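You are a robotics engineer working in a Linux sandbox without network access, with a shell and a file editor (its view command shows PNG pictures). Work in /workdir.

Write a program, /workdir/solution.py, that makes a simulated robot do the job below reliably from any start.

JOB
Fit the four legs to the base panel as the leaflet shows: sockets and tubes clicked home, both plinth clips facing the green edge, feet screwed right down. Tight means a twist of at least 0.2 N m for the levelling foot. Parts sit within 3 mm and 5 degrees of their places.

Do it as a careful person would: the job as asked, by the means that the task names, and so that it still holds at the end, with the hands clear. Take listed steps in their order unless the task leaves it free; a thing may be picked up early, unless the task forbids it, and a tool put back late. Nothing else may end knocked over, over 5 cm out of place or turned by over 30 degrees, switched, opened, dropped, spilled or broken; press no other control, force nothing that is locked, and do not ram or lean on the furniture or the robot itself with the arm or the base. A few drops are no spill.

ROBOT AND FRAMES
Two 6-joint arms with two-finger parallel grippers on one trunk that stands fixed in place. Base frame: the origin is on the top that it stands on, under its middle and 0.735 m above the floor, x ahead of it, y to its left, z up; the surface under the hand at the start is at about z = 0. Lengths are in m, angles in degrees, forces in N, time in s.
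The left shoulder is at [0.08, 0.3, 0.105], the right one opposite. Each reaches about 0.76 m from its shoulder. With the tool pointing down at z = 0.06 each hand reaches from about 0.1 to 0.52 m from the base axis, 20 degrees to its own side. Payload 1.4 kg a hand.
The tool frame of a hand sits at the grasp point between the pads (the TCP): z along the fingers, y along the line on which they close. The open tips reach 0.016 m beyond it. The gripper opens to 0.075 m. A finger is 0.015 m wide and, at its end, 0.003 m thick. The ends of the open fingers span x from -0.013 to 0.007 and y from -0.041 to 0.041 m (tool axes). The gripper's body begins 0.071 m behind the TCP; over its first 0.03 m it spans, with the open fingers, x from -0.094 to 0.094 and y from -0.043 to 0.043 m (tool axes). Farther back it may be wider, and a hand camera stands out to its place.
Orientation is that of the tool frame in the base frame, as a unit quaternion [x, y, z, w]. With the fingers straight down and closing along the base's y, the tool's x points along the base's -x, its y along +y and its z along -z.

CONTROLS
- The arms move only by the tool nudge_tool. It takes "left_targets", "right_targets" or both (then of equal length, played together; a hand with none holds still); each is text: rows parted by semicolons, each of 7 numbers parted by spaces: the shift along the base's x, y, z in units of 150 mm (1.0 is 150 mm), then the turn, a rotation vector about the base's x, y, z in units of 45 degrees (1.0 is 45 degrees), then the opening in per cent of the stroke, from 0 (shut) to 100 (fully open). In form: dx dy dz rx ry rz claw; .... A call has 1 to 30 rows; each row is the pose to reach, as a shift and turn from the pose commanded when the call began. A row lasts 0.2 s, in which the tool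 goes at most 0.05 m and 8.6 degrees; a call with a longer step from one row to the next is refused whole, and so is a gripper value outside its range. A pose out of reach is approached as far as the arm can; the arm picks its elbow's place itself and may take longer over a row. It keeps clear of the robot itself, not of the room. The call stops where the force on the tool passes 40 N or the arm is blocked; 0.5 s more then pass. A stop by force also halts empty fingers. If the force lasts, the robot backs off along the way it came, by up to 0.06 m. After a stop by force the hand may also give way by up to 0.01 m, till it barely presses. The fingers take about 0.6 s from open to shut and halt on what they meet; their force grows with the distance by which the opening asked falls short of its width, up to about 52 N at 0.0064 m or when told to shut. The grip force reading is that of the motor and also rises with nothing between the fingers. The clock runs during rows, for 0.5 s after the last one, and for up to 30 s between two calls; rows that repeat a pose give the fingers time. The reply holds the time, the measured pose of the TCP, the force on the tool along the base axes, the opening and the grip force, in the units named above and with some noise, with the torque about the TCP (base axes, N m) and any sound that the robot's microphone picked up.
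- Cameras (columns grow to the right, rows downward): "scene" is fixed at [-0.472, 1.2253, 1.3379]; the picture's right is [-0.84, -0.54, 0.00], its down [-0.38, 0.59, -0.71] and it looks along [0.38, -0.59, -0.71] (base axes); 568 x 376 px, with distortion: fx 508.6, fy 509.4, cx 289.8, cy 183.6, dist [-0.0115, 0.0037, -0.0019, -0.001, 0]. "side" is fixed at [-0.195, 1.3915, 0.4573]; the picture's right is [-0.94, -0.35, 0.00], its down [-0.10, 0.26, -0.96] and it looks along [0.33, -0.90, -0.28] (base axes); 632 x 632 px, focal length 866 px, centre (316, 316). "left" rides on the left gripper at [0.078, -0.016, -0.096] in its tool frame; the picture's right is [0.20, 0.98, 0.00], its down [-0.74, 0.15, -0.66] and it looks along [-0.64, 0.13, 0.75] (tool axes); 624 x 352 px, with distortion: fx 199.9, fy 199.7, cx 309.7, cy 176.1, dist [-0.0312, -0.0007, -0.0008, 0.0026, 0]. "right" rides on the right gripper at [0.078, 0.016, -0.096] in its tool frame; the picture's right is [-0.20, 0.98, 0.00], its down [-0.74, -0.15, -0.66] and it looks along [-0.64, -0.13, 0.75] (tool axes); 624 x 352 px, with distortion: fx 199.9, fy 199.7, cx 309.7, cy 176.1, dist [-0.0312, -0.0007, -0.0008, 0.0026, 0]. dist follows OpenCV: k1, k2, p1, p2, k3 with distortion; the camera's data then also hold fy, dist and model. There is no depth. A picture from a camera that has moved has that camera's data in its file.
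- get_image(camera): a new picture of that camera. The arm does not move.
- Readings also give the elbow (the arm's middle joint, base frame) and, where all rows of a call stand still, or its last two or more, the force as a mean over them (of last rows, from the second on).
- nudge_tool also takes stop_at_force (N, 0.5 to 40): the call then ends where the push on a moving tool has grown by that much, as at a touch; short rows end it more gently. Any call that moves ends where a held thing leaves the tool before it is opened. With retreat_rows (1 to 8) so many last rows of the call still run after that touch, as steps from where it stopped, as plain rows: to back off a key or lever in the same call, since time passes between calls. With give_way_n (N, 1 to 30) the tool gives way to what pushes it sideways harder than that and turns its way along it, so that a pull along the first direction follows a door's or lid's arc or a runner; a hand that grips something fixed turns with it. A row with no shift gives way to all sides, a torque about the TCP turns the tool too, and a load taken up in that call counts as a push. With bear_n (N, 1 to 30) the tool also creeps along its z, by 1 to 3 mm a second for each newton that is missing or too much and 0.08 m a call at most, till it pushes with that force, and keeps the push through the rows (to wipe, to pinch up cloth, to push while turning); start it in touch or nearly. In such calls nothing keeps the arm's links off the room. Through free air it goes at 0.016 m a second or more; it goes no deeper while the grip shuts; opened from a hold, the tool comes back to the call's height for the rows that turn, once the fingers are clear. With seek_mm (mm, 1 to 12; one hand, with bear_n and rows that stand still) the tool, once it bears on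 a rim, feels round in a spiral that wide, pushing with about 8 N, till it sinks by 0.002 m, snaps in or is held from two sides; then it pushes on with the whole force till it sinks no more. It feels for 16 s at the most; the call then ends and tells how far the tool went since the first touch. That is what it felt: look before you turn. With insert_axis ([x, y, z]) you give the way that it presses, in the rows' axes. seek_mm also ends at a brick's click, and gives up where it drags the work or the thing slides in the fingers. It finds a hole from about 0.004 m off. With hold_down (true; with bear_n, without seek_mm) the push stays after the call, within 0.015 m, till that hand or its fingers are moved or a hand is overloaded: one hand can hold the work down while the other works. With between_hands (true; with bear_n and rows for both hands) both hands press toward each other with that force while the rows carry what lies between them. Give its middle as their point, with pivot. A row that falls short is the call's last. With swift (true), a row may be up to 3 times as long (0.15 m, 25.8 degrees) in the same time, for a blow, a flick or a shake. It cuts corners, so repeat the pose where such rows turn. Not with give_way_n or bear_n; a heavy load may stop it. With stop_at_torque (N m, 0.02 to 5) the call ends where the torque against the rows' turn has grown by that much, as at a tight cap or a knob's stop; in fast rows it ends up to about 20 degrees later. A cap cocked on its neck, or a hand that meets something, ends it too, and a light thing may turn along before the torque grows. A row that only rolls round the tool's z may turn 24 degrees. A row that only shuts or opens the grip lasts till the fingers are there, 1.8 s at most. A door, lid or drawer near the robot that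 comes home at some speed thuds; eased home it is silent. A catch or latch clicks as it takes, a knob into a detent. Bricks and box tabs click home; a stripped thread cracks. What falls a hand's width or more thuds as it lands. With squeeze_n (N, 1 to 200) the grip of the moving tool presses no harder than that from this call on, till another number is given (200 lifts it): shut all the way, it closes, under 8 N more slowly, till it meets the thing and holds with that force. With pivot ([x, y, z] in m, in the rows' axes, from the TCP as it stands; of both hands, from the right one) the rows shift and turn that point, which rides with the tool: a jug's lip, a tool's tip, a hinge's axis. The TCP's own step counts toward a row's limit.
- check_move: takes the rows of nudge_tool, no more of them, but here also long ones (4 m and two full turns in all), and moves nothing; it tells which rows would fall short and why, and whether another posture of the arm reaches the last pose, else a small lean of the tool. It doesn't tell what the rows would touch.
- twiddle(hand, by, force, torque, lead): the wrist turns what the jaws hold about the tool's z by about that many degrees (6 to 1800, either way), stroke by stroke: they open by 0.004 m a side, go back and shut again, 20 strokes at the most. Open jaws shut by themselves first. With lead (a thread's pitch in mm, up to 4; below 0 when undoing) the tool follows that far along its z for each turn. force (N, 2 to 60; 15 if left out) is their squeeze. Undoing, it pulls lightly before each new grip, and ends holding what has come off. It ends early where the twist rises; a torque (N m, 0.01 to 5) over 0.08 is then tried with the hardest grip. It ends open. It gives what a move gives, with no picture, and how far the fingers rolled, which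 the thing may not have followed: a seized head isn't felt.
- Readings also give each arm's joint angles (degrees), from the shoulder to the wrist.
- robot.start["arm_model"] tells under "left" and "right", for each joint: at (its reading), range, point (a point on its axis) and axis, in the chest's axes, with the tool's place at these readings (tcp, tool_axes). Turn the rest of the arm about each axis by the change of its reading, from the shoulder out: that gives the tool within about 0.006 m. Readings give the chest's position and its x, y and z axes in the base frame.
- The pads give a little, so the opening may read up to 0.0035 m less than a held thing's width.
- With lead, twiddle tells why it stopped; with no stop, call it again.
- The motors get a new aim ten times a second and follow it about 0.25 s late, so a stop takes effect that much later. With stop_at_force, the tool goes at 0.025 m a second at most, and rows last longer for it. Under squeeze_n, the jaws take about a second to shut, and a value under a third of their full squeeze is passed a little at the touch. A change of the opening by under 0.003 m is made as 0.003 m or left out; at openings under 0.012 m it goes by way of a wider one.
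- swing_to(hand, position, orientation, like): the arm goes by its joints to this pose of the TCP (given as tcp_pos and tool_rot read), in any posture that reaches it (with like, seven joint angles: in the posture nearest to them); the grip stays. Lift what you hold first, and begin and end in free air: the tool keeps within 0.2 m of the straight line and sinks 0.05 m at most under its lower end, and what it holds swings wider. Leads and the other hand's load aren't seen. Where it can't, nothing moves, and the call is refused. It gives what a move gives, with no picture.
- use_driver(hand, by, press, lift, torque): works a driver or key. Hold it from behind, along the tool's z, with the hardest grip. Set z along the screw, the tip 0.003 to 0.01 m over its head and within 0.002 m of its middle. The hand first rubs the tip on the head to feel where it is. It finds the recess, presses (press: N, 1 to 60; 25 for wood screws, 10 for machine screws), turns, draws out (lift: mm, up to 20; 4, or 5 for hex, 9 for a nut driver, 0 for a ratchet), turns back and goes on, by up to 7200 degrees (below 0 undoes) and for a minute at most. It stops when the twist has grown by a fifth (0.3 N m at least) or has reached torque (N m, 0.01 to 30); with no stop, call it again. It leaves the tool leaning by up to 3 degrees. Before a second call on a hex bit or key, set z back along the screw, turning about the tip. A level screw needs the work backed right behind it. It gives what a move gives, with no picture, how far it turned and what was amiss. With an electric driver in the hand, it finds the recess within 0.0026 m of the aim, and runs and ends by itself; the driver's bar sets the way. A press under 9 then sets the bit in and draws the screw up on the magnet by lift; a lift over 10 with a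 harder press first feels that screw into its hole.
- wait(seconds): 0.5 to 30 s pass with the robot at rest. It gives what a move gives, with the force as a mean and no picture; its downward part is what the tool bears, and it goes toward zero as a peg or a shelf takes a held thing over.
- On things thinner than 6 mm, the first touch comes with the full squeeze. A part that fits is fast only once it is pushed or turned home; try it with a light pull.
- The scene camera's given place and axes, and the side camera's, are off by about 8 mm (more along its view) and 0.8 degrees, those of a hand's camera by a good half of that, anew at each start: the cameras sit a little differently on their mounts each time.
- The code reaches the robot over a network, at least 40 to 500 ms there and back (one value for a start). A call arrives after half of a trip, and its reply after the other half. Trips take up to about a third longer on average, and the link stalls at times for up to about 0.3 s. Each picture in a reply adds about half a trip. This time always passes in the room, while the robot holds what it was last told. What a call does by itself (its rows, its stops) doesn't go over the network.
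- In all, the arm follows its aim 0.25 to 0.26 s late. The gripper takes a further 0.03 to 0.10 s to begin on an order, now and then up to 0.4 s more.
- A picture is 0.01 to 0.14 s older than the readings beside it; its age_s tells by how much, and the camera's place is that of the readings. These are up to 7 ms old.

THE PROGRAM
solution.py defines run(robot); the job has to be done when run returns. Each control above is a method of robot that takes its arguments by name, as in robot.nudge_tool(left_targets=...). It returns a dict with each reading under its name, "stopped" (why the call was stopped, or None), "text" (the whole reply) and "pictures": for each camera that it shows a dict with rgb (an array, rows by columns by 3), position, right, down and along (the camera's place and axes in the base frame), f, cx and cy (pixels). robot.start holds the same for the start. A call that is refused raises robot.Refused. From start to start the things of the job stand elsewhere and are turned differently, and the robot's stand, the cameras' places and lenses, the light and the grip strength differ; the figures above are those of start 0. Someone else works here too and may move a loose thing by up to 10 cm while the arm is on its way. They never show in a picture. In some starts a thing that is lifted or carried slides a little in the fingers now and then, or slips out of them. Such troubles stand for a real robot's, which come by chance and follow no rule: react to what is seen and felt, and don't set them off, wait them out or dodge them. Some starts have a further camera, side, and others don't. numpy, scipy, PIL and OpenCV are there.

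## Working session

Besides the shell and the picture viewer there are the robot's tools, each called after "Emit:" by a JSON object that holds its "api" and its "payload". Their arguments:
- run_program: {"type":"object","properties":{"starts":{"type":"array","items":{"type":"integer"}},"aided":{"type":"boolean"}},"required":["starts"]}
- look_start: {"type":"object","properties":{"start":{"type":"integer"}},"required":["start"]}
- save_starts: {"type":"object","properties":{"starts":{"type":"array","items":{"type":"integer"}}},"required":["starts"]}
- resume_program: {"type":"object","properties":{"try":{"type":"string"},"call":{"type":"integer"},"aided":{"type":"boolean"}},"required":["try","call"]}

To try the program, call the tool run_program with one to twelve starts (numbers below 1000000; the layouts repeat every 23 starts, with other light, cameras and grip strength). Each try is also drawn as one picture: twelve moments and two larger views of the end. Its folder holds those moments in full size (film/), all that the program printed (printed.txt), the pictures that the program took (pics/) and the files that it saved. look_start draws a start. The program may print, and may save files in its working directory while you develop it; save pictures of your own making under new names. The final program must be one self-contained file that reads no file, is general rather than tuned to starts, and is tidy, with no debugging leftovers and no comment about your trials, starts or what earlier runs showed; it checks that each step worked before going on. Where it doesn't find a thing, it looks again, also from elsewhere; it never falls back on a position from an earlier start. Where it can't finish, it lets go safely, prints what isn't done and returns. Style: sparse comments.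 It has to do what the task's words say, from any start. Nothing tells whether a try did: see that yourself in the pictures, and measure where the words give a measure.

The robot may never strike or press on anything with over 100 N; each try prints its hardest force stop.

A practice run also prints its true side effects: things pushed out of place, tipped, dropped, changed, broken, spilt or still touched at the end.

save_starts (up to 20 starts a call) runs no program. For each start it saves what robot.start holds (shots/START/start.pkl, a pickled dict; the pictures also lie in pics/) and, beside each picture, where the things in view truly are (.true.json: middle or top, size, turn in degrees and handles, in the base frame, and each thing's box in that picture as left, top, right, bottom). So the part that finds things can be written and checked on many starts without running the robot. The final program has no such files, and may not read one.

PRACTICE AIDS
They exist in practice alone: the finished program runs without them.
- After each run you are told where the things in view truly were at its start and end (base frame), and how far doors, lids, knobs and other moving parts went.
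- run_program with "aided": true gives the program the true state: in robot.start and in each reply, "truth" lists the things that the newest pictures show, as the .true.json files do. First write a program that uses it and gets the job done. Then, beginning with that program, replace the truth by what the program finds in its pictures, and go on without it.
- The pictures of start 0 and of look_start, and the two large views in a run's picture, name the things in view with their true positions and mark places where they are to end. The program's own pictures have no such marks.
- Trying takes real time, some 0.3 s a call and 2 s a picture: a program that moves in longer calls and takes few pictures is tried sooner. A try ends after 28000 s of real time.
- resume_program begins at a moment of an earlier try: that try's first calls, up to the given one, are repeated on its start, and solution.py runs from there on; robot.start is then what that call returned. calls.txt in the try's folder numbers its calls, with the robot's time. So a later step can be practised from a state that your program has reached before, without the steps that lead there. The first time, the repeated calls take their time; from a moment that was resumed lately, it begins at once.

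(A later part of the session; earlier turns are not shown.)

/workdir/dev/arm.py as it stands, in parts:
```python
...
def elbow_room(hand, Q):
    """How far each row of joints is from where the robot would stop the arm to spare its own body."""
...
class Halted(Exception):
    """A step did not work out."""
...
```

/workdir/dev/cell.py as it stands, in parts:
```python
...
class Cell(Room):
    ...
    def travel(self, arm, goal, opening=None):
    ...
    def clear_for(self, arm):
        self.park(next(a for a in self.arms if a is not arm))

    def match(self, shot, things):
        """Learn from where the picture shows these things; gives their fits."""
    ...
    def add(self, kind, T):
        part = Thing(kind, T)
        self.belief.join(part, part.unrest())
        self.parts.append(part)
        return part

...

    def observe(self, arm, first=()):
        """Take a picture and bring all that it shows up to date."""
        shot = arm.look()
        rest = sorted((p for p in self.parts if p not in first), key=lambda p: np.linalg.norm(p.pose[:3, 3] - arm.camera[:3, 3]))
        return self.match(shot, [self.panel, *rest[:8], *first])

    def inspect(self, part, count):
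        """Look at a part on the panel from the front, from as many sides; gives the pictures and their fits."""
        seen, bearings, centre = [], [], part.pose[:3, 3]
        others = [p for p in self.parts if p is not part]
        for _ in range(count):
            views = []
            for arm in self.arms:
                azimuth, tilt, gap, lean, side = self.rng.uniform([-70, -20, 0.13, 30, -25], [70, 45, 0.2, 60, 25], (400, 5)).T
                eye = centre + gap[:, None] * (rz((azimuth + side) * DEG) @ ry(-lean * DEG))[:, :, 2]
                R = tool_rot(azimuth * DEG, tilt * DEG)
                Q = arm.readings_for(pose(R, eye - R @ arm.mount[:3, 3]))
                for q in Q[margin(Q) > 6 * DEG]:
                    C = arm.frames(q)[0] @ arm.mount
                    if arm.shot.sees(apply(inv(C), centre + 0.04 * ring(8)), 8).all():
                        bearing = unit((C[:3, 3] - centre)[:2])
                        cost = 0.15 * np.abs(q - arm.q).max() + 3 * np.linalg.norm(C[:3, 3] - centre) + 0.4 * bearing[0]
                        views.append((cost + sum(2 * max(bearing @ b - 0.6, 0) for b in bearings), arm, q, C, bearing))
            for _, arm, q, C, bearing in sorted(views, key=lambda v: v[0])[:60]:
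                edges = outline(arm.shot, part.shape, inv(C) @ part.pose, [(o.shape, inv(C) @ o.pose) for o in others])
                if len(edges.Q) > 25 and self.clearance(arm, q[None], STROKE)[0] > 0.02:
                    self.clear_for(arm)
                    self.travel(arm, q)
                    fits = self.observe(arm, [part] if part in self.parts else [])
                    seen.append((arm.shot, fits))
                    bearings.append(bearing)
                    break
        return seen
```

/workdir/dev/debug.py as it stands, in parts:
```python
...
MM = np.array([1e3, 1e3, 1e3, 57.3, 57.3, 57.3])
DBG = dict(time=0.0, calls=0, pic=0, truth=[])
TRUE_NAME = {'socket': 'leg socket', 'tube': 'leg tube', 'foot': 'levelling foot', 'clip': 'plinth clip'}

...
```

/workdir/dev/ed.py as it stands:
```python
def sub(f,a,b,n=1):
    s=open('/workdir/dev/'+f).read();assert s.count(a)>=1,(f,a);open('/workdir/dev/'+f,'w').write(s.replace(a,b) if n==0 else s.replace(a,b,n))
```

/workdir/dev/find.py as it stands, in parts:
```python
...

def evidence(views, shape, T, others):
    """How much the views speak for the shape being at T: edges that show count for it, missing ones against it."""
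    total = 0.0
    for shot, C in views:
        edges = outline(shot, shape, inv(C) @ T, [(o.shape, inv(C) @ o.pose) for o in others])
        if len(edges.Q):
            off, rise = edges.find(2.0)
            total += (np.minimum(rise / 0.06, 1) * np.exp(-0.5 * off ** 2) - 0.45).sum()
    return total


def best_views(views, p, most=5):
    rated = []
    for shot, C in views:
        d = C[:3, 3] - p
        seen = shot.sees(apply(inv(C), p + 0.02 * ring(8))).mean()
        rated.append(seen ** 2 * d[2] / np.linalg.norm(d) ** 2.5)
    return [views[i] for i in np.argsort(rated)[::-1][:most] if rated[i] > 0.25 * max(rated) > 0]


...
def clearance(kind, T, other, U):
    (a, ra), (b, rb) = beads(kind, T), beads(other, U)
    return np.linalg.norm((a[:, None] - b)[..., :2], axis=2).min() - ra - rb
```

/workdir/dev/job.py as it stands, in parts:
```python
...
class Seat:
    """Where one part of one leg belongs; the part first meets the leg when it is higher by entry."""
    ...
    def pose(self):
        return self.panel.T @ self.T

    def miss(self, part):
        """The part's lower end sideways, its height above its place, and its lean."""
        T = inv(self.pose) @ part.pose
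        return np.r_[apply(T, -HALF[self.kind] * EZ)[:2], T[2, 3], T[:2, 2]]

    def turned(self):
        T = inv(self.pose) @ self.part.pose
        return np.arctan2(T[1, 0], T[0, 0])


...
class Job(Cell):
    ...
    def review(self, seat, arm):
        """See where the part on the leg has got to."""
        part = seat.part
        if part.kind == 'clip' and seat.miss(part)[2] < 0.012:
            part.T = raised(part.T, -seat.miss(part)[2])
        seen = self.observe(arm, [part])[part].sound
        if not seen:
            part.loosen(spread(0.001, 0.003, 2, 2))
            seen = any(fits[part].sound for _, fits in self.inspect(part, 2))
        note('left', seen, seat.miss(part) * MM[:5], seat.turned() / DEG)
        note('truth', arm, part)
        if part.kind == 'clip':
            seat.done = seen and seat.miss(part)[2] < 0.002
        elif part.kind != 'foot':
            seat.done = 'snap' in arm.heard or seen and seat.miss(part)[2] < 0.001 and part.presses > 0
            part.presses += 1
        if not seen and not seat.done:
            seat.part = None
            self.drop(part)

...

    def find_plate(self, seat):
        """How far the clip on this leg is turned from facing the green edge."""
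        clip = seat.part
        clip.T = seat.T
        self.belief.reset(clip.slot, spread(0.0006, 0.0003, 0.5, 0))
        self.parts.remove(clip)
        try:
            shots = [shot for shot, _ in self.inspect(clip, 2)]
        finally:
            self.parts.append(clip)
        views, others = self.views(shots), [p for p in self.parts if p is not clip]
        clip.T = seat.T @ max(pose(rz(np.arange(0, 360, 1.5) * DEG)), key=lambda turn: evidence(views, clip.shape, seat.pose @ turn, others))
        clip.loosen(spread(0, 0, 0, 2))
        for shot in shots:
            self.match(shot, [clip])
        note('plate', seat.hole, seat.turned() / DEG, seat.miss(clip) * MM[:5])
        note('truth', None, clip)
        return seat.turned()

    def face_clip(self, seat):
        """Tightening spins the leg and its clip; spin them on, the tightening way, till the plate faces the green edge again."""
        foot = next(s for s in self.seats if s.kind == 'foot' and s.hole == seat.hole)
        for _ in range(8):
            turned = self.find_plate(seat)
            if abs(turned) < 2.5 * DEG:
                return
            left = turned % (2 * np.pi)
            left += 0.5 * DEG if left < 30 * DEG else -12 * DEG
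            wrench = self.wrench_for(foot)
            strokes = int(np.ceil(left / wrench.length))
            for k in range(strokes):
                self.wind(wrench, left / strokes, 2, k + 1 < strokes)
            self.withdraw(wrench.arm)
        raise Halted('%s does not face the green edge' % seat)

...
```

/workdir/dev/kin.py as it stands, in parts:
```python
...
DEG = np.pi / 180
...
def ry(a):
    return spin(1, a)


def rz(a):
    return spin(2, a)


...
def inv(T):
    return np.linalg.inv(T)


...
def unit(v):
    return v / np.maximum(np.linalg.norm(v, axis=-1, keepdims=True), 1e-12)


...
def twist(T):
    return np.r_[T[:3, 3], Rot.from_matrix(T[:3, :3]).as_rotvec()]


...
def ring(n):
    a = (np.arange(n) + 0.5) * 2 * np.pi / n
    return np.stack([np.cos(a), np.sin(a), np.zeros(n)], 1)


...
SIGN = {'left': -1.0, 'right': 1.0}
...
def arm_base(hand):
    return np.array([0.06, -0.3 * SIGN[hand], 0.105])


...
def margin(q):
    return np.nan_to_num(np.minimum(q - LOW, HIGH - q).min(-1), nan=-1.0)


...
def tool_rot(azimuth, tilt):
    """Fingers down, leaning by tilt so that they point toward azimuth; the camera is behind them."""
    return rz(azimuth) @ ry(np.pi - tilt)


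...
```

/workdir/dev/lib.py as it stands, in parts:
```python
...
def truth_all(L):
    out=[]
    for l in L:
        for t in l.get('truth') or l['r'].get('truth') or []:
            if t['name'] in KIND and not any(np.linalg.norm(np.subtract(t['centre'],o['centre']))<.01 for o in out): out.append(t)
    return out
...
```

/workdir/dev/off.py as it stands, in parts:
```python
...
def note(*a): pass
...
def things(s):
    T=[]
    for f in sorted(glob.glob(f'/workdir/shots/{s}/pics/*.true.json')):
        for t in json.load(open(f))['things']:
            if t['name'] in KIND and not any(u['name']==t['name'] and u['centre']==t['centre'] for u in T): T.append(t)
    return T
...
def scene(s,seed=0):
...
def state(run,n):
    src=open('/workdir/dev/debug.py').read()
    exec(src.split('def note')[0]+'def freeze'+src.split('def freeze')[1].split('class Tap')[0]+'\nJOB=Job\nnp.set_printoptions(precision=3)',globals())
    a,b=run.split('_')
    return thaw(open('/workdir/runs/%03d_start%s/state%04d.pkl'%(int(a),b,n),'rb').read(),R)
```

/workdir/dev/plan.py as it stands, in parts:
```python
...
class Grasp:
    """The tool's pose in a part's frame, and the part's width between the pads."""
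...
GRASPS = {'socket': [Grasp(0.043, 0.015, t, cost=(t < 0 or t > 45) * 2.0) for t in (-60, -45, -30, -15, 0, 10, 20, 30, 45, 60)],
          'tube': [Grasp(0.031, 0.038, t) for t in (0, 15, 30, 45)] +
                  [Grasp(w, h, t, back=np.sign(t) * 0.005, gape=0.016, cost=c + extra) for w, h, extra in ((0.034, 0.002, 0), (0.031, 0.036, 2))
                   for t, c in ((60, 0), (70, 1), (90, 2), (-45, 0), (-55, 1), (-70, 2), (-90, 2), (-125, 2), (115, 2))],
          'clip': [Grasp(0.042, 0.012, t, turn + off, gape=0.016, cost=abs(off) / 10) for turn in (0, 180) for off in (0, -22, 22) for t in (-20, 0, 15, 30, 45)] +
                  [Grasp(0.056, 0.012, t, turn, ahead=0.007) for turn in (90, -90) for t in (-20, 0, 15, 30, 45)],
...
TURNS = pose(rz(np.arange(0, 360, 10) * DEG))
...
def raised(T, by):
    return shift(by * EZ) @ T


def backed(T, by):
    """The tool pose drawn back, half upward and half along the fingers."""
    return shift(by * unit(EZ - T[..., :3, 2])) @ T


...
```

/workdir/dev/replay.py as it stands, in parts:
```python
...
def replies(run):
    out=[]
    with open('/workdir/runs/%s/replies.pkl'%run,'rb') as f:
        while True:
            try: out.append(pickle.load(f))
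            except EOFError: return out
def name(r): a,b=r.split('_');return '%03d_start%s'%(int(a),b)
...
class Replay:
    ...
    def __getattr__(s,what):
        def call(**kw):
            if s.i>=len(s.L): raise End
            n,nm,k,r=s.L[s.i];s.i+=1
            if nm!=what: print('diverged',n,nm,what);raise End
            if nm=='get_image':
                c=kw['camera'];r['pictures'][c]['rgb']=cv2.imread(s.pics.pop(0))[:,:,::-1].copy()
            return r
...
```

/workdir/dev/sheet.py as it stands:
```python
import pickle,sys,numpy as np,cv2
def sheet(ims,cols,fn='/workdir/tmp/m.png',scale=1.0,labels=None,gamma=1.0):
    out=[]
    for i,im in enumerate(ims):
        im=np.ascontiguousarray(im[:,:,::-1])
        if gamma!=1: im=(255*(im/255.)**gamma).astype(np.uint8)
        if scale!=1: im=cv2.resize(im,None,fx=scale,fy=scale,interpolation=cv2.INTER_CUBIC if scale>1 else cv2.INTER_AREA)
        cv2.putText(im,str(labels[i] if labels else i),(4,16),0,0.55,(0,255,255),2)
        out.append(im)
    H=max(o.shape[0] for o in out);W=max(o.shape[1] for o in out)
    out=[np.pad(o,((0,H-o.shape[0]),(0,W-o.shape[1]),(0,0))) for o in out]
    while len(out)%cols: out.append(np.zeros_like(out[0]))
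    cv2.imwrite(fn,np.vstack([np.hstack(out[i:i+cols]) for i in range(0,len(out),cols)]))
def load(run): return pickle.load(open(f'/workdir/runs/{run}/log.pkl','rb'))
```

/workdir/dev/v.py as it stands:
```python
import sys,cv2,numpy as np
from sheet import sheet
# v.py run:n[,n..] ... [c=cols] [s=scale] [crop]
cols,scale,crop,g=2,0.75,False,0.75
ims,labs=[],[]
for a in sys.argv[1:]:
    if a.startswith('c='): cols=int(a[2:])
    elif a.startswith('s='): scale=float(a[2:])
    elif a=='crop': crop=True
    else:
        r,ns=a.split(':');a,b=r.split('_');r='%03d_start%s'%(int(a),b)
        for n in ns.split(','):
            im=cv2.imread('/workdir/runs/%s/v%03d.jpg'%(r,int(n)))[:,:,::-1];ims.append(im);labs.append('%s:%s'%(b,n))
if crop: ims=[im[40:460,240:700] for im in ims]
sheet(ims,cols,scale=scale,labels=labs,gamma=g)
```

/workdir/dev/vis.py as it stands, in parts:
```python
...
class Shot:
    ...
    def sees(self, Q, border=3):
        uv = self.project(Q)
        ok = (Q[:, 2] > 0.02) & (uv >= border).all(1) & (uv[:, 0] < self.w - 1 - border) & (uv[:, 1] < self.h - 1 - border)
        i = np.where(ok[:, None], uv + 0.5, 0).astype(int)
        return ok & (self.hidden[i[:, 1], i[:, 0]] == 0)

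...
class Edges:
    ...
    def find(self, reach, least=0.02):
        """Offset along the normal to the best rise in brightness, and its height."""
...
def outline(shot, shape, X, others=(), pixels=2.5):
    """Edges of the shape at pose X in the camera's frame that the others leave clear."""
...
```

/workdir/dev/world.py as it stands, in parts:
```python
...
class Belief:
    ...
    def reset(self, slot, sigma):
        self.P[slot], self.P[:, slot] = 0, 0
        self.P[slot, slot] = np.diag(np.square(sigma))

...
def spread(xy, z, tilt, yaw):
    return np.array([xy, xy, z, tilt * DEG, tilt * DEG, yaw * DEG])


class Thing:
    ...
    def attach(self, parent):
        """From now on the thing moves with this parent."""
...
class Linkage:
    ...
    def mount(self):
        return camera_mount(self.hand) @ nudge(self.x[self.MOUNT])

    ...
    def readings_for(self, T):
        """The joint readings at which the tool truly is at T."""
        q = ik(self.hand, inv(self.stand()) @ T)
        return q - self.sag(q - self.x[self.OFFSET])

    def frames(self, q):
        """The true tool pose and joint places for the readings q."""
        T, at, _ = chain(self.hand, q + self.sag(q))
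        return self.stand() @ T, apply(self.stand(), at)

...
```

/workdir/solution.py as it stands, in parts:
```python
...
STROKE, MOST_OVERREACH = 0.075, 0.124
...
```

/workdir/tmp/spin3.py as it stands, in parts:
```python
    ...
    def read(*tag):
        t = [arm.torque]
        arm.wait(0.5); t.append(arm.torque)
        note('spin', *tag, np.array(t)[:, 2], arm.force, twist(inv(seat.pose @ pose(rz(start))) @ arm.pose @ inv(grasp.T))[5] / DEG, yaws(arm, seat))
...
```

```bash
cd /workdir/dev; export OMP_NUM_THREADS=1 OPENBLAS_NUM_THREADS=1; grep -E "stroke|foot \[" ../runs/020_start7/notes.txt | awk '{n=substr($2,2)+0} (n>=730&&n<=795)||(n>=905&&n<=953)||(n>1095&&n<1150)||(n>1280)' | grep -v reach | cut -c1-150; python3 v.py 20_7:$(grep -B3 "plate 0 -29" ../runs/020_start7/notes.txt | grep -o "v[0-9]*" | tr -d v | tr '\n' ',' | sed 's/,*$//;s/^,*//;s/,,*/,/g') c=2 s=.8
```

```text
1143 #731 stroke 80 12 [0.9 -0.8 1.2 -0.5 0.5 -2.0] [-0.8 -1.5 10.8] [0.12 -0.16 0.08] 0.0561
1152 #737 foot [-0.086 -0.68 0.784 0.072 -0.435]
1158 #739 stroke 80 12 [1.4 -0.9 1.8 -0.6 0.5 -2.0] [-1.2 -1.6 10.7] [0.08 -0.07 0.1] 0.057
1166 #745 foot [-0.059 -0.58 0.053 0.173 -0.388]
1172 #747 stroke 80 12 [1.4 -1.3 1.9 0.1 0.7 -1.1] [0.2 -1.1 10.9] [0.13 -0.05 0.23] 0.0564
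1181 #753 foot [-0.012 -0.444 -0.442 0.177 -0.353]
1186 #755 stroke 80 12 [0.2 -0.2 1.1 -0.8 0.4 -3.2] [-0.3 -1.6 10.5] [0.16 -0.13 0.28] 0.0569
1195 #761 foot [-0.213 -0.491 -0.469 0.109 -0.466]
1201 #763 stroke 80 12 [0.8 -1.2 1.5 0.1 0.5 -1.3] [0.2 -1.1 11.0] [0.14 -0.06 0.27] 0.0565
1209 #769 foot [-0.057 -0.438 -0.558 0.192 -0.578]
1215 #771 stroke 80 12 [1.0 -0.4 1.2 -0.9 0.4 -2.8] [-0.3 -1.6 11.4] [0.12 -0.12 0.27] 0.0568
1223 #777 foot [-0.087 -0.48 -0.606 0.175 -0.39]
1230 #780 stroke 80 12 [1.4 -1.0 1.6 -1.0 0.5 -2.9] [-0.8 -1.6 10.2] [0.1 -0.06 0.24] 0.0566
1238 #786 foot [-0.085 -0.415 -0.619 0.158 -0.303]
1244 #788 stroke 80 12 [0.8 -0.5 1.9 -0.6 0.6 -2.9] [1.0 -1.0 9.8] [0.14 -0.11 0.3] 0.0568
1252 #794 foot [-0.026 -0.474 -0.565 0.166 -0.357]
1469 #905 foot [0.2 -0.5 3.0 0.6 -0.3]
1481 #909 stroke 130 2 [-0.3 -0.4 1.0 -0.6 -0.2 -0.4] [-1.7 0.5 2.9] [0.03 -0.01 0.06] 0.0568
1489 #914 foot [0.1 -0.4 1.8 0.7 -0.3]
1501 #918 stroke 130 2 [-0.7 -1.9 0.7 -0.5 -0.5 -1.4] [-2.1 0.7 2.6] [0.03 0.24 0.05] 0.0571
1509 #923 foot [0.539 -0.475 0.724 0.631 -0.291]
1516 #926 stroke 80 12 [0.7 -1.2 1.3 -0.9 -0.4 -1.8] [-1.8 0.4 11.5] [-0.07 0.11 0.02] 0.0566
1524 #932 foot [0.544 -0.332 0.223 0.609 -0.379]
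1531 #935 stroke 80 12 [0.9 -1.0 0.8 -1.1 -0.6 -3.1] [-0.1 -0.7 12.7] [0.06 0.24 0.3] 0.0566
1540 #942 foot [0.536 -0.317 -0.258 0.512 -0.458]
1547 #945 stroke 80 12 [-0.3 -0.9 0.9 -1.0 -0.4 -3.6] [-0.6 1.5 12.6] [-0.16 0.15 0.3] 0.0568
1555 #951 foot [-0.144 0.069 -0.448 0.581 -0.249]
1818 #1096 stroke 90 2 [0.8 0.9 0.9 -1.0 0.4 -2.0] [-3.1 -2.3 0.9] [0.01 -0.03 0.07] 0.0561
1825 #1101 foot [-0.12 0.019 0.904 -0.319 -0.542]
1831 #1103 stroke 80 12 [3.1 -0.1 1.9 -0.8 0.7 -2.0] [-2.4 -0.8 11.8] [0.04 -0.01 0.14] 0.0561
1840 #1109 foot [0.157 -0.164 0.153 -0.286 -0.518]
1845 #1111 stroke 80 12 [2.5 0.2 2.0 -1.1 0.9 -3.0] [-1.1 -1.6 10.9] [0.09 -0.13 0.28] 0.057
1854 #1117 foot [-0.085 -0.213 0.124 -0.403 -0.497]
1859 #1119 stroke 80 12 [1.7 0.2 1.0 -1.1 0.6 -3.2] [-0.4 -1.5 11.2] [0.06 -0.07 0.24] 0.056
1868 #1125 foot [-0.175 -0.185 0.076 -0.472 -0.513]
1874 #1127 stroke 80 12 [2.1 0.4 0.9 -1.2 0.7 -3.3] [-1.4 -1.3 12.6] [0.03 -0.1 0.22] 0.057
1882 #1133 foot [-0.269 -0.23 0.095 -0.568 -0.557]
1888 #1135 stroke 80 12 [2.6 0.5 1.4 -1.1 0.9 -3.1] [-1.5 -1.0 11.4] [0.08 -0.07 0.24] 0.056
1896 #1141 foot [-0.307 -0.275 0.116 -0.573 -0.609]
1902 #1143 stroke 80 12 [3.1 0.4 1.1 -1.0 0.7 -3.1] [-2.4 -1.7 10.6] [0.1 -0.07 0.28] 0.057
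1911 #1149 foot [-0.122 -0.466 0.08 -0.412 -0.617]
2161 #1281 foot [0.7 0.4 2.8 0.4 -0.1]
2174 #1287 stroke 120 2 [0.6 -1.3 -0.0 -0.8 -0.2 -1.5] [-1.4 -0.2 2.5] [0.04 0.34 0.07] 0.0569
2182 #1292 foot [0.9 0.3 2.0 0.6 -0.1]
2196 #1298 stroke 120 2 [-0.4 -0.9 0.7 -0.7 0.0 -1.0] [-1.4 -0.3 1.7] [0.04 0.09 0.04] 0.0561
2204 #1303 foot [1.0 0.5 1.1 0.6 -0.2]
2211 #1306 stroke 80 12 [2.4 -0.3 1.6 -1.2 0.2 -2.1] [-1.6 -0.9 11.8] [-0.06 0.07 0.04] 0.0568
2219 #1312 foot [0.513 0.658 0.132 0.099 0.184]
2226 #1315 stroke 80 12 [2.3 -0.2 1.2 -1.4 0.3 -3.0] [-0.9 -0.4 11.5] [-0.07 0.13 0.28] 0.0566
2234 #1321 foot [0.396 0.554 -0.364 -0.121 0.106]
2241 #1324 stroke 80 12 [0.6 -0.3 -0.1 -1.1 0.1 -3.1] [-1.8 0.1 11.8] [-0.1 0.13 0.28] 0.0568
2249 #1330 foot [0.235 0.433 -0.457 -0.158 0.036]
2286 #1353 stroke 106.3 2 [-0.7 0.8 1.5 -1.0 -0.3 -0.7] [-1.8 0.2 0.9] [-0.07 -0.03 0.19] 0.0564
2294 #1358 foot [-0.169 0.97 0.294 -0.085 0.367]
2307 #1364 stroke 106.3 2 [1.5 -1.3 -1.5 -1.0 0.1 -2.4] [-2.2 0.6 2.5] [0.07 0.1 0.23] 0.0572
2315 #1369 foot [0.803 -0.547 -0.02 0.415 0.058]
2324 #1372 stroke 106.3 2 [0.5 -0.1 -0.3 -1.1 0.0 -1.6] [-2.1 1.2 1.1] [0.02 0.0 0.18] 0.0565
```

View /workdir/tmp/m.png

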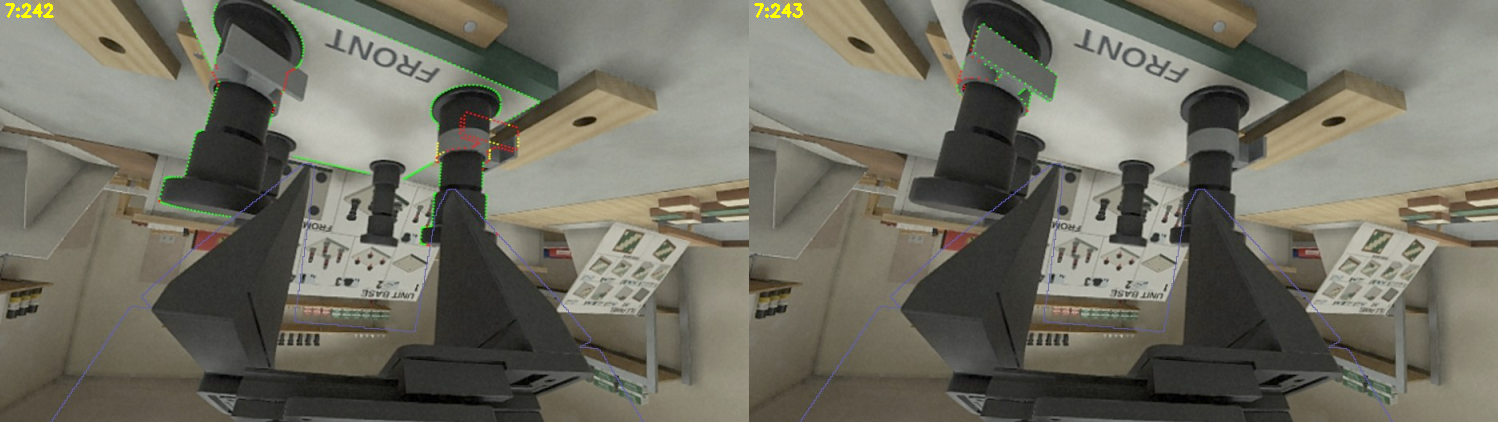

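```bash
cd /workdir/dev; export OMP_NUM_THREADS=1 OPENBLAS_NUM_THREADS=1; cat > t28.py <<'E'
import sys,re
from replay import *
run=name(sys.argv[1]);L=replies(run)
notes=[l.split() for l in open('/workdir/runs/%s/notes.txt'%run)]
strokes={int(l[1][1:]):l for l in notes if len(l)>3 and l[2]=='stroke'}
last={}
for n,nm,kw,r in L:
    if n in strokes:
        l=strokes[n];pend=(l[3],l[4][:4],l[-2].strip(']'))
        last['s']=pend
    if nm=='get_image' and 's' in last:
        out=[]
        for f in r['truth']:
            if f['name']=='levelling foot' and .1<f['centre'][2]<.14:
                d={t['name'][-4:]:t for t in r['truth'] if np.linalg.norm(np.subtract(t['centre'],f['centre'])[:2])<.02}
                key=(round(f['centre'][0],1),round(f['centre'][1]+.02,1))
                if 'tube' in d and 'cket' in d:
                    now=np.array([f['yaw']-d['tube']['yaw'],d['tube']['yaw']-d['cket']['yaw'],d['cket']['yaw']])
                    if key in last and (np.abs((now-last[key]+180)%360-180)>2).any() and f['centre'][2]<.1245: out.append((key,(now-last[key]+180)%360-180,f['centre'][2]))
                    last[key]=now
        if out: print(n,last['s'],*out)
        del last['s']
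E
python3 t28.py 20_7 | sed 's/array//'
```

```text
729 ('120', '2', '0.06') ((0.3, 0.0), ([-120.,    1.,   -1.]), 0.124)
737 ('80', '12', '0.08') ((0.3, 0.0), ([-80.,   0.,   0.]), 0.123)
745 ('80', '12', '0.1') ((0.3, -0.0), ([-79.,  -1.,   0.]), 0.122)
753 ('80', '12', '0.23') ((0.3, 0.0), ([-78.,   1.,  -3.]), 0.122)
761 ('80', '12', '0.28') ((0.3, 0.0), ([-12.,   0., -66.]), 0.122)
769 ('80', '12', '0.27') ((0.3, 0.0), ([ -1.,   0., -79.]), 0.122)
777 ('80', '12', '0.27') ((0.3, 0.0), ([  0.,   0., -79.]), 0.122)
786 ('80', '12', '0.24') ((0.3, 0.0), ([  0.,   0., -79.]), 0.122)
794 ('80', '12', '0.3') ((0.3, 0.0), ([  1.,  -1., -79.]), 0.122)
914 ('130', '2', '0.06') ((0.3, 0.2), ([-128.,    0.,   -1.]), 0.124)
923 ('130', '2', '0.05') ((0.3, 0.2), ([-130.,    0.,    0.]), 0.123)
932 ('80', '12', '0.02') ((0.3, 0.2), ([-80.,   0.,   0.]), 0.123)
942 ('80', '12', '0.3') ((0.3, 0.2), ([-76.,   0.,  -2.]), 0.122)
951 ('80', '12', '0.3') ((0.3, 0.2), ([ -2.,   1., -77.]), 0.122)
1087 ('90', '2', '0.06') ((0.5, -0.0), ([-88.,  -1.,   0.]), 0.124)
1094 ('90', '2', '0.08') ((0.5, 0.0), ([-90.,   1.,  -1.]), 0.123)
1101 ('90', '2', '0.07') ((0.5, -0.0), ([-89.,   0.,   0.]), 0.123)
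1109 ('80', '12', '0.14') ((0.5, 0.0), ([-79.,  -1.,   0.]), 0.122)
1117 ('80', '12', '0.28') ((0.5, 0.0), ([-22.,   1., -58.]), 0.122)
1125 ('80', '12', '0.24') ((0.5, -0.0), ([  0.,   0., -79.]), 0.122)
1133 ('80', '12', '0.22') ((0.5, 0.0), ([  0.,   0., -79.]), 0.122)
1141 ('80', '12', '0.24') ((0.5, 0.0), ([  0.,   0., -79.]), 0.122)
1149 ('80', '12', '0.28') ((0.5, 0.0), ([  0.,   0., -79.]), 0.122)
1292 ('120', '2', '0.07') ((0.5, 0.2), ([-119.,    0.,    0.]), 0.124)
1303 ('120', '2', '0.04') ((0.5, 0.2), ([-118.,    0.,   -1.]), 0.123)
1312 ('80', '12', '0.04') ((0.5, 0.2), ([-79.,   0.,   0.]), 0.122)
1321 ('80', '12', '0.28') ((0.5, 0.2), ([-42.,   0., -37.]), 0.122)
1330 ('80', '12', '0.28') ((0.5, 0.2), ([ -6.,  -1., -71.]), 0.122)
1358 ('106.3', '2', '0.19') ((0.3, -0.0), ([  -1.,    1., -107.]), 0.122)
1369 ('106.3', '2', '0.23') ((0.3, 0.0), ([   0.,    0., -104.]), 0.122)
```

```bash
cd /workdir/dev; export OMP_NUM_THREADS=1 OPENBLAS_NUM_THREADS=1; python3 - <<'E'
s=open('cell.py').read()
a=s.index('    def inspect(')
s=s[:a]+'''    def viewpoints(self, arm, part, taken):
        """Joints from which the camera has the part in plain sight from the front, with their costs."""
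        azimuth, tilt, gap, u, v = self.rng.uniform([-120, -25, 0.14, 0.15, 0.12], [120, 50, 0.28, 0.85, 0.6], (4000, 5)).T
        R, rays = tool_rot(azimuth * DEG, tilt * DEG), unit(arm.shot.rays(np.c_[u * arm.shot.w, v * arm.shot.h]))
        toward = -np.einsum('nij,nj->ni', R @ arm.mount[:3, :3], rays)
        Q = arm.readings_for(pose(R, part.pose[:3, 3] + gap[:, None] * toward - R @ arm.mount[:3, 3]))
        bearing = unit(toward[:, :2])
        cost = 0.1 * np.abs(Q - arm.q).max(1) + 4 * gap + 0.5 * bearing[:, 0] + 0.6 * np.abs(toward[:, 2] - 0.6) + sum(2 * np.maximum(bearing @ b - 0.6, 0) for b in taken)
        whole = arm.shot.sees(((gap[:, None] * rays)[:, None] + 0.04 * ring(8)).reshape(-1, 3)).reshape(-1, 8).all(1)
        keep = np.flatnonzero((margin(Q) > 6 * DEG) & (toward[:, 2] > 0.3) & (toward[:, 2] < 0.85) & whole)
        keep = keep[np.argsort(cost[keep])[:150]]
        keep = keep[self.clearance(arm, Q[keep], STROKE) > 0.02] if len(keep) else keep
        return [(cost[i], arm, Q[i], bearing[i]) for i in keep]

    def inspect(self, part, count):
        """Look at a part on the panel from as many sides; gives the pictures and their fits."""
        seen, taken = [], []
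        for _ in range(count):
            for _, arm, q, bearing in sorted((v for arm in self.arms for v in self.viewpoints(arm, part, taken)), key=lambda v: v[0]):
                back = inv(arm.frames(q)[0] @ arm.mount)
                if len(outline(arm.shot, part.shape, back @ part.pose, [(o.shape, back @ o.pose) for o in self.parts if o is not part]).Q) > 25:
                    self.clear_for(arm)
                    self.travel(arm, q)
                    fits = self.observe(arm, [part] if part in self.parts else [])
                    seen.append((arm.shot, fits))
                    taken.append(bearing)
                    break
        return seen
'''
open('cell.py','w').write(s)
E
cat > t29.py <<'E'
from off import *
for s in (0,3,14,2):
    job=scene(s);job.parts=[];old=state('20_7',1332)
    for a,b in zip(job.arms,old.arms): a.shot=b.shot
    P={}
    for k,hs in HOLES.items():
        for h in hs: p=P[k,h]=job.add(k,Seat(job.panel,k,h).pose);p.attach(job.panel)
    for key in (('clip',0),('clip',1),('foot',2),('foot',3),('socket',2),('tube',3)):
        t0=time.time();taken=[];out=''
        for _ in range(2):
            V=sorted((v for a in job.arms for v in job.viewpoints(a,P[key],taken)),key=lambda v:v[0])
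            if V: c,a,q,b=V[0];taken.append(b);C=a.frames(q)[0]@a.mount;out+=' | %d %s %.2f %s'%(len(V),a.hand,c,(C[:3,3]-P[key].pose[:3,3]))
        print(s,key,out,'%.1f'%(time.time()-t0))
E
python3 t29.py
```

```text
0 ('clip', 0)  | 65 left 0.46 [-0.125 -0.041  0.089] | 65 left 0.68 [-0.095  0.066  0.13 ] 0.3
0 ('clip', 1)  | 51 left 0.31 [-0.132 -0.003  0.101] | 51 left 0.53 [-0.057  0.085  0.106] 0.3
0 ('foot', 2)  | 216 left 0.31 [-0.119 -0.015  0.079] | 220 left 0.46 [-0.08   0.086  0.084] 0.2
0 ('foot', 3)  | 106 left 0.26 [-0.114  0.035  0.088] | 99 left 0.40 [-0.088 -0.076  0.088] 0.2
0 ('socket', 2)  | 26 right 0.52 [-0.097 -0.083  0.104] | 31 left 0.60 [-0.153  0.054  0.129] 0.3
0 ('tube', 3)  | 28 left 0.32 [-0.11   0.012  0.107] | 14 left 0.75 [-0.068 -0.135  0.116] 0.2
3 ('clip', 0)  | 57 right 0.44 [-0.08  -0.036  0.111] | 51 left 0.68 [-0.095  0.066  0.13 ] 0.3
3 ('clip', 1)  | 47 left 0.38 [-0.132 -0.003  0.101] | 56 left 0.56 [-0.057  0.085  0.106] 0.3
3 ('foot', 2)  | 231 right 0.33 [-0.123 -0.001  0.09 ] | 222 right 0.59 [-0.067 -0.108  0.078] 0.3
3 ('foot', 3)  | 160 left 0.29 [-0.114  0.035  0.088] | 166 left 0.43 [-0.088 -0.076  0.088] 0.2
3 ('socket', 2)  | 8 right 0.50 [-0.097 -0.083  0.104] | 20 left 0.62 [-0.153  0.054  0.129] 0.3
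3 ('tube', 3)  | 69 left 0.35 [-0.11   0.012  0.107] | 57 left 0.75 [-0.072  0.144  0.116] 0.3
14 ('clip', 0)  | 47 right 0.40 [-0.08  -0.036  0.111] | 31 left 0.69 [-0.139  0.076  0.064] 0.3
14 ('clip', 1)  | 60 left 0.42 [-0.132 -0.003  0.101] | 54 left 0.60 [-0.057  0.085  0.106] 0.3
14 ('foot', 2)  | 188 right 0.30 [-0.123 -0.001  0.09 ] | 178 right 0.57 [-0.067 -0.108  0.078] 0.2
14 ('foot', 3)  | 233 left 0.32 [-0.114  0.035  0.088] | 242 right 0.51 [-0.096 -0.082  0.072] 0.2
14 ('socket', 2)  | 13 right 0.48 [-0.097 -0.083  0.104] | 18 left 0.64 [-0.153  0.054  0.129] 0.3
14 ('tube', 3)  | 75 left 0.38 [-0.11   0.012  0.107] | 69 left 0.81 [-0.074  0.141  0.129] 0.3
2 ('clip', 0)  | 30 right 0.47 [-0.08  -0.036  0.111] | 36 left 0.73 [-0.144  0.074  0.124] 0.3
2 ('clip', 1)  | 11 left 0.51 [-0.057  0.079  0.109] | 19 left 0.59 [-0.159 -0.015  0.118] 0.3
2 ('foot', 2)  | 231 left 0.33 [-0.119 -0.015  0.079] | 218 left 0.48 [-0.08   0.086  0.084] 0.3
2 ('foot', 3)  | 143 left 0.28 [-0.114  0.035  0.088] | 140 left 0.42 [-0.088 -0.076  0.088] 0.2
2 ('socket', 2)  | 9 right 0.52 [-0.097 -0.083  0.104] | 17 left 0.62 [-0.153  0.054  0.129] 0.3
2 ('tube', 3)  | 63 left 0.33 [-0.11   0.012  0.107] | 41 left 0.74 [-0.072  0.144  0.116] 0.2
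```

```bash
cd /workdir/dev; export OMP_NUM_THREADS=1 OPENBLAS_NUM_THREADS=1; python3 - <<'E'
from ed import sub
s=open('cell.py').read()
a=s.index('    def inspect(')
s=s[:a]+'''    def inspect(self, part, count):
        """Bring a hand's camera to up to count viewpoints of a part on the panel, one after another; yields that arm."""
        taken = []
        for _ in range(count):
            for _, arm, q, bearing in sorted((v for arm in self.arms for v in self.viewpoints(arm, part, taken)), key=lambda v: v[0]):
                back = inv(arm.frames(q)[0] @ arm.mount)
                if len(outline(arm.shot, part.shape, back @ part.pose, [(o.shape, back @ o.pose) for o in self.parts if o is not part]).Q) > 25:
                    self.clear_for(arm)
                    self.travel(arm, q)
                    taken.append(bearing)
                    yield arm
                    break
'''
open('cell.py','w').write(s)
sub('cell.py','def observe(self, arm, first=()):','def observe(self, arm, first=(), without=None):')
sub('cell.py','if p not in first), key','if p not in first and p is not without), key')
sub('job.py','seen = any(fits[part].sound for _, fits in self.inspect(part, 2))','seen = any(self.observe(other, [part])[part].sound for other in self.inspect(part, 2))')
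s=open('job.py').read()
a=s.index('    def find_plate(');b=s.index('    def face_clip(')
s=s[:a]+'''    def find_plate(self, seat):
        """Find how the clip on this leg is turned; tells whether its plate was plainly seen."""
        clip, turns, scores = seat.part, pose(rz(np.arange(0, 360, 1.5) * DEG)), None
        others, clip.T = [p for p in self.parts if p is not clip], seat.T
        for arm in self.inspect(clip, 3):
            self.observe(arm, without=clip)
            scores = np.array([evidence(arm.shot, inv(arm.camera), clip.shape, seat.pose @ turn, others) for turn in turns]) + (0 if scores is None else scores)
            clip.T = seat.T @ turns[scores.argmax()]
            self.belief.reset(clip.slot, spread(0.0006, 0.0003, 0.5, 2))
            seen = scores.max() > np.median(scores) + 15 and self.match(arm.shot, [clip])[clip].sound
            note('plate', seat.hole, seen, scores.max(), np.median(scores), seat.turned() / DEG, seat.miss(clip) * MM[:5])
            note('truth', None, clip)
            if seen:
                return True
        if scores is None:
            raise Halted('%s cannot be seen' % seat)
        return False

'''+s[b:]
open('job.py','w').write(s)
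sub('job.py','''            turned = self.find_plate(seat)
            if abs(turned) < 2.5 * DEG:
                return
            left = turned % (2 * np.pi)
            left += 0.5 * DEG if left < 30 * DEG else -12 * DEG
''','''            seen = self.find_plate(seat)
            if seen and abs(seat.turned()) < 2.5 * DEG:
                return
            left = seat.turned() % (2 * np.pi) if seen else np.pi
            left += DEG if left < 40 * DEG else -8 * DEG
''')
s=open('find.py').read()
a=s.index('def evidence(');b=s.index('def best_views(')
s=s[:a]+'''def evidence(shot, back, shape, T, others):
    """How much a picture speaks for the shape being at T: edges that show count for it, missing ones against it."""
    edges = outline(shot, shape, back @ T, [(o.shape, back @ o.pose) for o in others])
    if not len(edges.Q):
        return 0.0
    off, rise = edges.find(2.0)
    return (np.minimum(rise / 0.06, 1) * np.exp(-0.5 * off ** 2) - 0.45).sum()


'''+s[b:]
open('find.py','w').write(s)
E
cat > t30.py <<'E'
from off import *
def why(job,arm,part,g):
    tool=part.pose@TURNS[:1 if part.kind=='clip' else None]@g.T
    ok=(np.abs(tool[:,2,1])<.55)&(tool[:,2,2]<-.25)
    out=[]
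    for T in tool[ok]:
        Q=arm.readings_for(np.array([T,raised(T,.03),backed(T,.055)]));m=margin(Q).min()/DEG
        if m>-20:
            Q2=np.nan_to_num(Q)
            out.append((min(m-3,(job.clearance(arm,Q2,g.opening,skip=[part],resting=True).min()-.002)*1000),m,job.clearance(arm,Q2,g.opening,skip=[part],resting=True).min()*1000,elbow_room(arm.hand,Q2).min()*1000,g.tilt,arm.hand,Q[0]/DEG))
    return out
def best(job,p): return max((o for a in job.arms for g in GRASPS[p.kind] for o in why(job,a,p,g)),key=lambda o:o[0],default=None)
if __name__=='__main__':
  for s in (8,10,22,0):
    job=scene(s)
    p=min((p for p in job.parts if p.kind=='socket'),key=lambda p:min(np.linalg.norm(p.T[:2,3]-arm_base(h)[:2]) for h in SIGN))
    print(s,p.T[:3,3].round(3),[t['yaw'] for t in things(s) if t['name']=='leg socket' and t['tilt']>10])
    for a in range(0,360,45):
        p.T=pose(rz(a*DEG)@ry(27.5*DEG),p.T[:3,3]);o=best(job,p);print('  ',a,'%.0f m%.0f c%.0f e%.0f'%o[:4],*o[4:6],o[6].round())
  for s,k,xy in ((4,'clip',(.6,.43)),(14,'clip',(.606,-.29)),(1,'foot',(.6,.4))):
    job=scene(s);p=min((p for p in job.parts if p.kind==k),key=lambda p:np.linalg.norm(p.T[:2,3]-xy));o=best(job,p);print(s,k,p.T[:3,3].round(3),twist(p.T)[5]/DEG,'%.0f m%.0f c%.0f e%.0f'%o[:4],*o[4:6],o[6].round())
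E
python3 t30.py
```

```text
8 [0.12 0.39 0.02] [81.0]
   0 3 m8 c5 e9 10 left [ 28.  -8. 139.  66.  -7.  37.]
   45 6 m9 c8 e12 30 left [ 61. -17. 140.  65.  17.  53.]
   90 4 m7 c7 e11 20 left [ 74. -12. 139.  67.  24.  52.]
   135 3 m6 c7 e11 0 left [ 75. -12. 140.  67.  24.  53.]
   180 1 m8 c3 e7 -45 left [ 38.  -7. 138.  67.  -5.  29.]
   225 -8 m2 c-6 e-2 -60 left [ 50.  10. 130.  72.  -2.   4.]
   270 -4 m3 c-2 e2 -45 left [ 36.   7. 132.  71. -15. -17.]
   315 -2 m6 c0 e4 -15 left [ 29.  -0. 136.  68. -21. -24.]
10 [0.14 0.39 0.02] [161.0]
   0 6 m11 c8 e12 20 left [ 32. -15. 140.  63.  -1.  41.]
   45 7 m10 c13 e17 30 left [ 58. -16. 140.  64.  17.  49.]
   90 3 m6 c12 e16 10 left [ 64.  -5. 135.  68.  19.  44.]
   135 4 m7 c10 e14 0 left [ 70. -14. 140.  67.  25.  58.]
   180 1 m4 c4 e8 -60 left [ 25.   6. 134.  70. -13.  21.]
   225 -4 m2 c-2 e2 -60 left [ 40.  11. 129.  73.  -6.   1.]
   270 -1 m2 c3 e7 -45 left [ 28.  12. 130.  73. -17. -17.]
   315 -0 m5 c2 e6 -15 left [ 27.   2. 133.  69. -20. -26.]
22 [0.14 0.33 0.02] [-81.0, -87.0]
   0 4 m7 c11 e15 20 left [  7. -17. 142.  67. -17. -41.]
   45 3 m10 c5 e9 20 left [ 31. -19. 143.  65.  -1. -24.]
   90 -1 m2 c5 e9 -15 left [ 29.  -3. 137.  72.  13.  46.]
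   135 -3 m3 c-1 e3 -45 left [ 18.   1. 136.  71.   4.  31.]
   180 -2 m6 c-0 e4 -60 right [ 72.  67.  38.  45. -31. 111.]
   225 -0 m11 c2 e6 -30 right [ 75.  57.  53.  36. -15. 107.]
   270 7 m12 c9 e15 -15 right [ 73.  61.  46.  41. -22. 106.]
   315 3 m6 c6 e10 10 left [ -7. -16. 143.  68. -23. -43.]
0 [0.17 0.35 0.02] [145.0]
   0 9 m12 c11 e15 30 left [  5. -19. 142.  62. -23. -40.]
   45 10 m13 c22 e26 30 left [ 26. -20. 142.  61. -10. -37.]
   90 4 m11 c6 e10 10 left [ 54. -10. 140.  63.  12. -25.]
   135 5 m8 c13 e17 -30 left [ 23. -11. 138.  66.   6.  42.]
   180 -2 m1 c1 e5 -60 left [ 26.  14. 127.  74.   3.  12.]
   225 2 m9 c4 e8 -45 left [ 41.  -6. 137.  65.   8. -11.]
   270 7 m10 c20 e24 -15 left [ 11. -19. 142.  64. -17. -42.]
   315 5 m8 c11 e15 20 left [ -8. -19. 144.  64. -32. -51.]
4 clip [0.6  0.43 0.01] 82.00000000000001 -8 m21 c-6 e217 30 left [16. 53. 52. 46. 12. 21.]
14 clip [ 0.61 -0.29  0.01] 112.0 -14 m33 c-12 e231 30 right [ -0.  47.  62.  41. -11. -19.]
1 foot [0.62 0.44 0.02] 129.0 -2 m1 c20 e220 -30 left [  25.   58.   47.   61.   27. -117.]
```

```bash
cd /workdir/dev; export OMP_NUM_THREADS=1 OPENBLAS_NUM_THREADS=1; cat > t31.py <<'E'
from t30 import *
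for s,k,xy in ((4,'clip',(.6,.43)),(14,'clip',(.606,-.29))):
    job=scene(s);p=min((p for p in job.parts if p.kind==k),key=lambda p:np.linalg.norm(p.T[:2,3]-xy))
    print(s,[(q.kind,(q.T[:2,3]-p.T[:2,3]).round(3)) for q in job.parts if 0<np.linalg.norm(q.T[:2,3]-p.T[:2,3])<.13])
    O=[]
    for turn in range(0,360,10):
        for t in (-30,-15,0,15,30,45,55):
            O+=[(o,turn) for a in job.arms for o in why(job,a,p,Grasp(.042,.012,t,turn,gape=.016))]
    for o,turn in sorted(O,key=lambda o:-o[0][0])[:8]: print('  turn',turn,'%.0f m%.0f c%.0f e%.0f'%o[:4],*o[4:6],o[6].round())
E
python3 t31.py; cat > t32.py <<'E'
from t2 import *
for n in (0,8,10):
    things=pickle.load(open('/tmp/ref%d.pkl'%n,'rb'))[4]
    print(n,[(t.T[:2,3].round(3),round(np.degrees(np.arctan2(t.T[1,2],t.T[0,2])))) for t in things if t.kind=='socket' and t.T[2,2]<.95],[(t['centre'],t['yaw']) for t in truth_all(pickle.load(open('/tmp/ref%d.pkl'%n,'rb'))[0]) if t['name']=='leg socket' and t['tilt']>10])
E
python3 t32.py;  python3 t13.py foot > /tmp/p_foot.txt; cat /tmp/p_foot.txt
```

```text
4 []
  turn 50 -5 m10 c-3 e218 -30 left [  26.   59.   49.   62.   29. -108.]
  turn 60 -5 m-2 c8 e237 -30 left [  25.   51.   65.   49.   27. -120.]
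  turn 60 -6 m-3 c12 e192 -15 left [  21.   59.   44.   69.   13. -121.]
  turn 270 -7 m23 c-5 e220 30 left [16. 52. 54. 45. 12. 21.]
  turn 270 -7 m55 c-5 e238 45 left [18. 40. 82. 15. 18. 19.]
  turn 280 -7 m26 c-5 e224 30 left [15. 51. 57. 42.  6. 11.]
  turn 260 -7 m50 c-5 e241 45 left [19. 42. 78. 21. 25. 28.]
  turn 230 -8 m9 c-6 e222 45 left [22. 58. 45. 57. 42. 63.]
14 [('foot', array([ 0.05, -0.09]))]
  turn 130 -2 m9 c0 e225 -30 right [-11.  55.  57.  58. -29. 109.]
  turn 120 -6 m-3 c-4 e241 -30 right [-10.  48.  71.  46. -26. 121.]
  turn 120 -7 m-4 c12 e215 -15 right [ -7.  54.  53.  65. -13. 122.]
  turn 250 -8 m34 c-6 e235 30 right [ 1. 47. 64. 38. -1. -1.]
  turn 280 -8 m56 c-6 e226 55 right [ -6.  36.  95.   0. -31. -24.]
  turn 260 -9 m33 c-7 e232 30 right [  0.  47.  63.  39.  -6. -10.]
  turn 270 -9 m59 c-7 e234 45 right [ -3.  37.  87.  13. -17. -18.]
  turn 280 -11 m27 c-9 e226 30 right [ -2.  50.  57.  46. -16. -30.]
0 [(array([0.161, 0.351]), -167)] [([0.166, 0.35, 0.022], 145.0)]
8 [(array([0.114, 0.391]), 160)] [([0.125, 0.391, 0.022], 81.0)]
10 [(array([0.133, 0.39 ]), 177)] [([0.136, 0.39, 0.022], 161.0)]
0  | l30 0+0 | l30 0+0 | r30 0+0 | l30 0+0 2s
1  | r40 0+0 | l30 0+0 | r30 0+0 XXXX [array([0.619, 0.436])] 2s
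2  | r30 0+0 | l20 0+0 | r20 0+0 | l30 0+0 2s
3  | r30 0+0 | l50 0+0 | r20 0+0 | l20 0+0 2s
4  | l30 0+0 | l30 0+0 | r30 0+0 | l40 0+0 2s
5  | l30 0+0 | l30 0+0 | l20 0+0 | l30 0+0 2s
6  | l30 0+0 | l30 0+0 | r30 0+0 | l40 0+0 2s
7  | r30 0+0 | l-30 8+2 | r20 0+0 | l20 0+0 3s
8  | l30 0+0 | l30 0+0 | r30 0+0 | l30 0+0 3s
9  | l40 0+0 | l30 0+0 | r20 0+0 | l20 0+0 3s
10  | r40 0+0 | l30 0+0 | r30 0+0 | l30 0+0 2s
11  | l30 0+0 | l40 0+0 | r30 0+0 | l40 0+0 2s
12  | l30 0+0 | l30 0+0 | r30 0+0 | l50 0+0 2s
13  | r30 0+0 | l-30 7+2 | r20 0+0 | l20 0+0 2s
14  | r40 0+0 | l30 0+0 | r20 0+0 | l20 0+0 2s
15  | l30 0+0 | l40 0+0 | r30 0+0 | l50 0+0 2s
16  | r40 0+0 | l30 0+0 | r30 0+0 | l40 0+0 2s
17  | l40 0+0 | l30 0+0 | r20 0+0 | l20 0+0 3s
18  | r30 0+0 | l50 3+0 | r20 0+0 | l30 0+0 2s
19  | l30 0+0 | l30 0+0 | r30 0+0 | l40 0+0 2s
20  | r50 0+0 | l30 0+0 | r30 0+0 | l30 0+0 2s
21  | l30 0+0 | l-30 5+1 | r30 0+0 | l30 0+0 2s
22  | r30 0+0 | l30 0+0 | r20 0+0 | l20 0+0 2s
2504553
```

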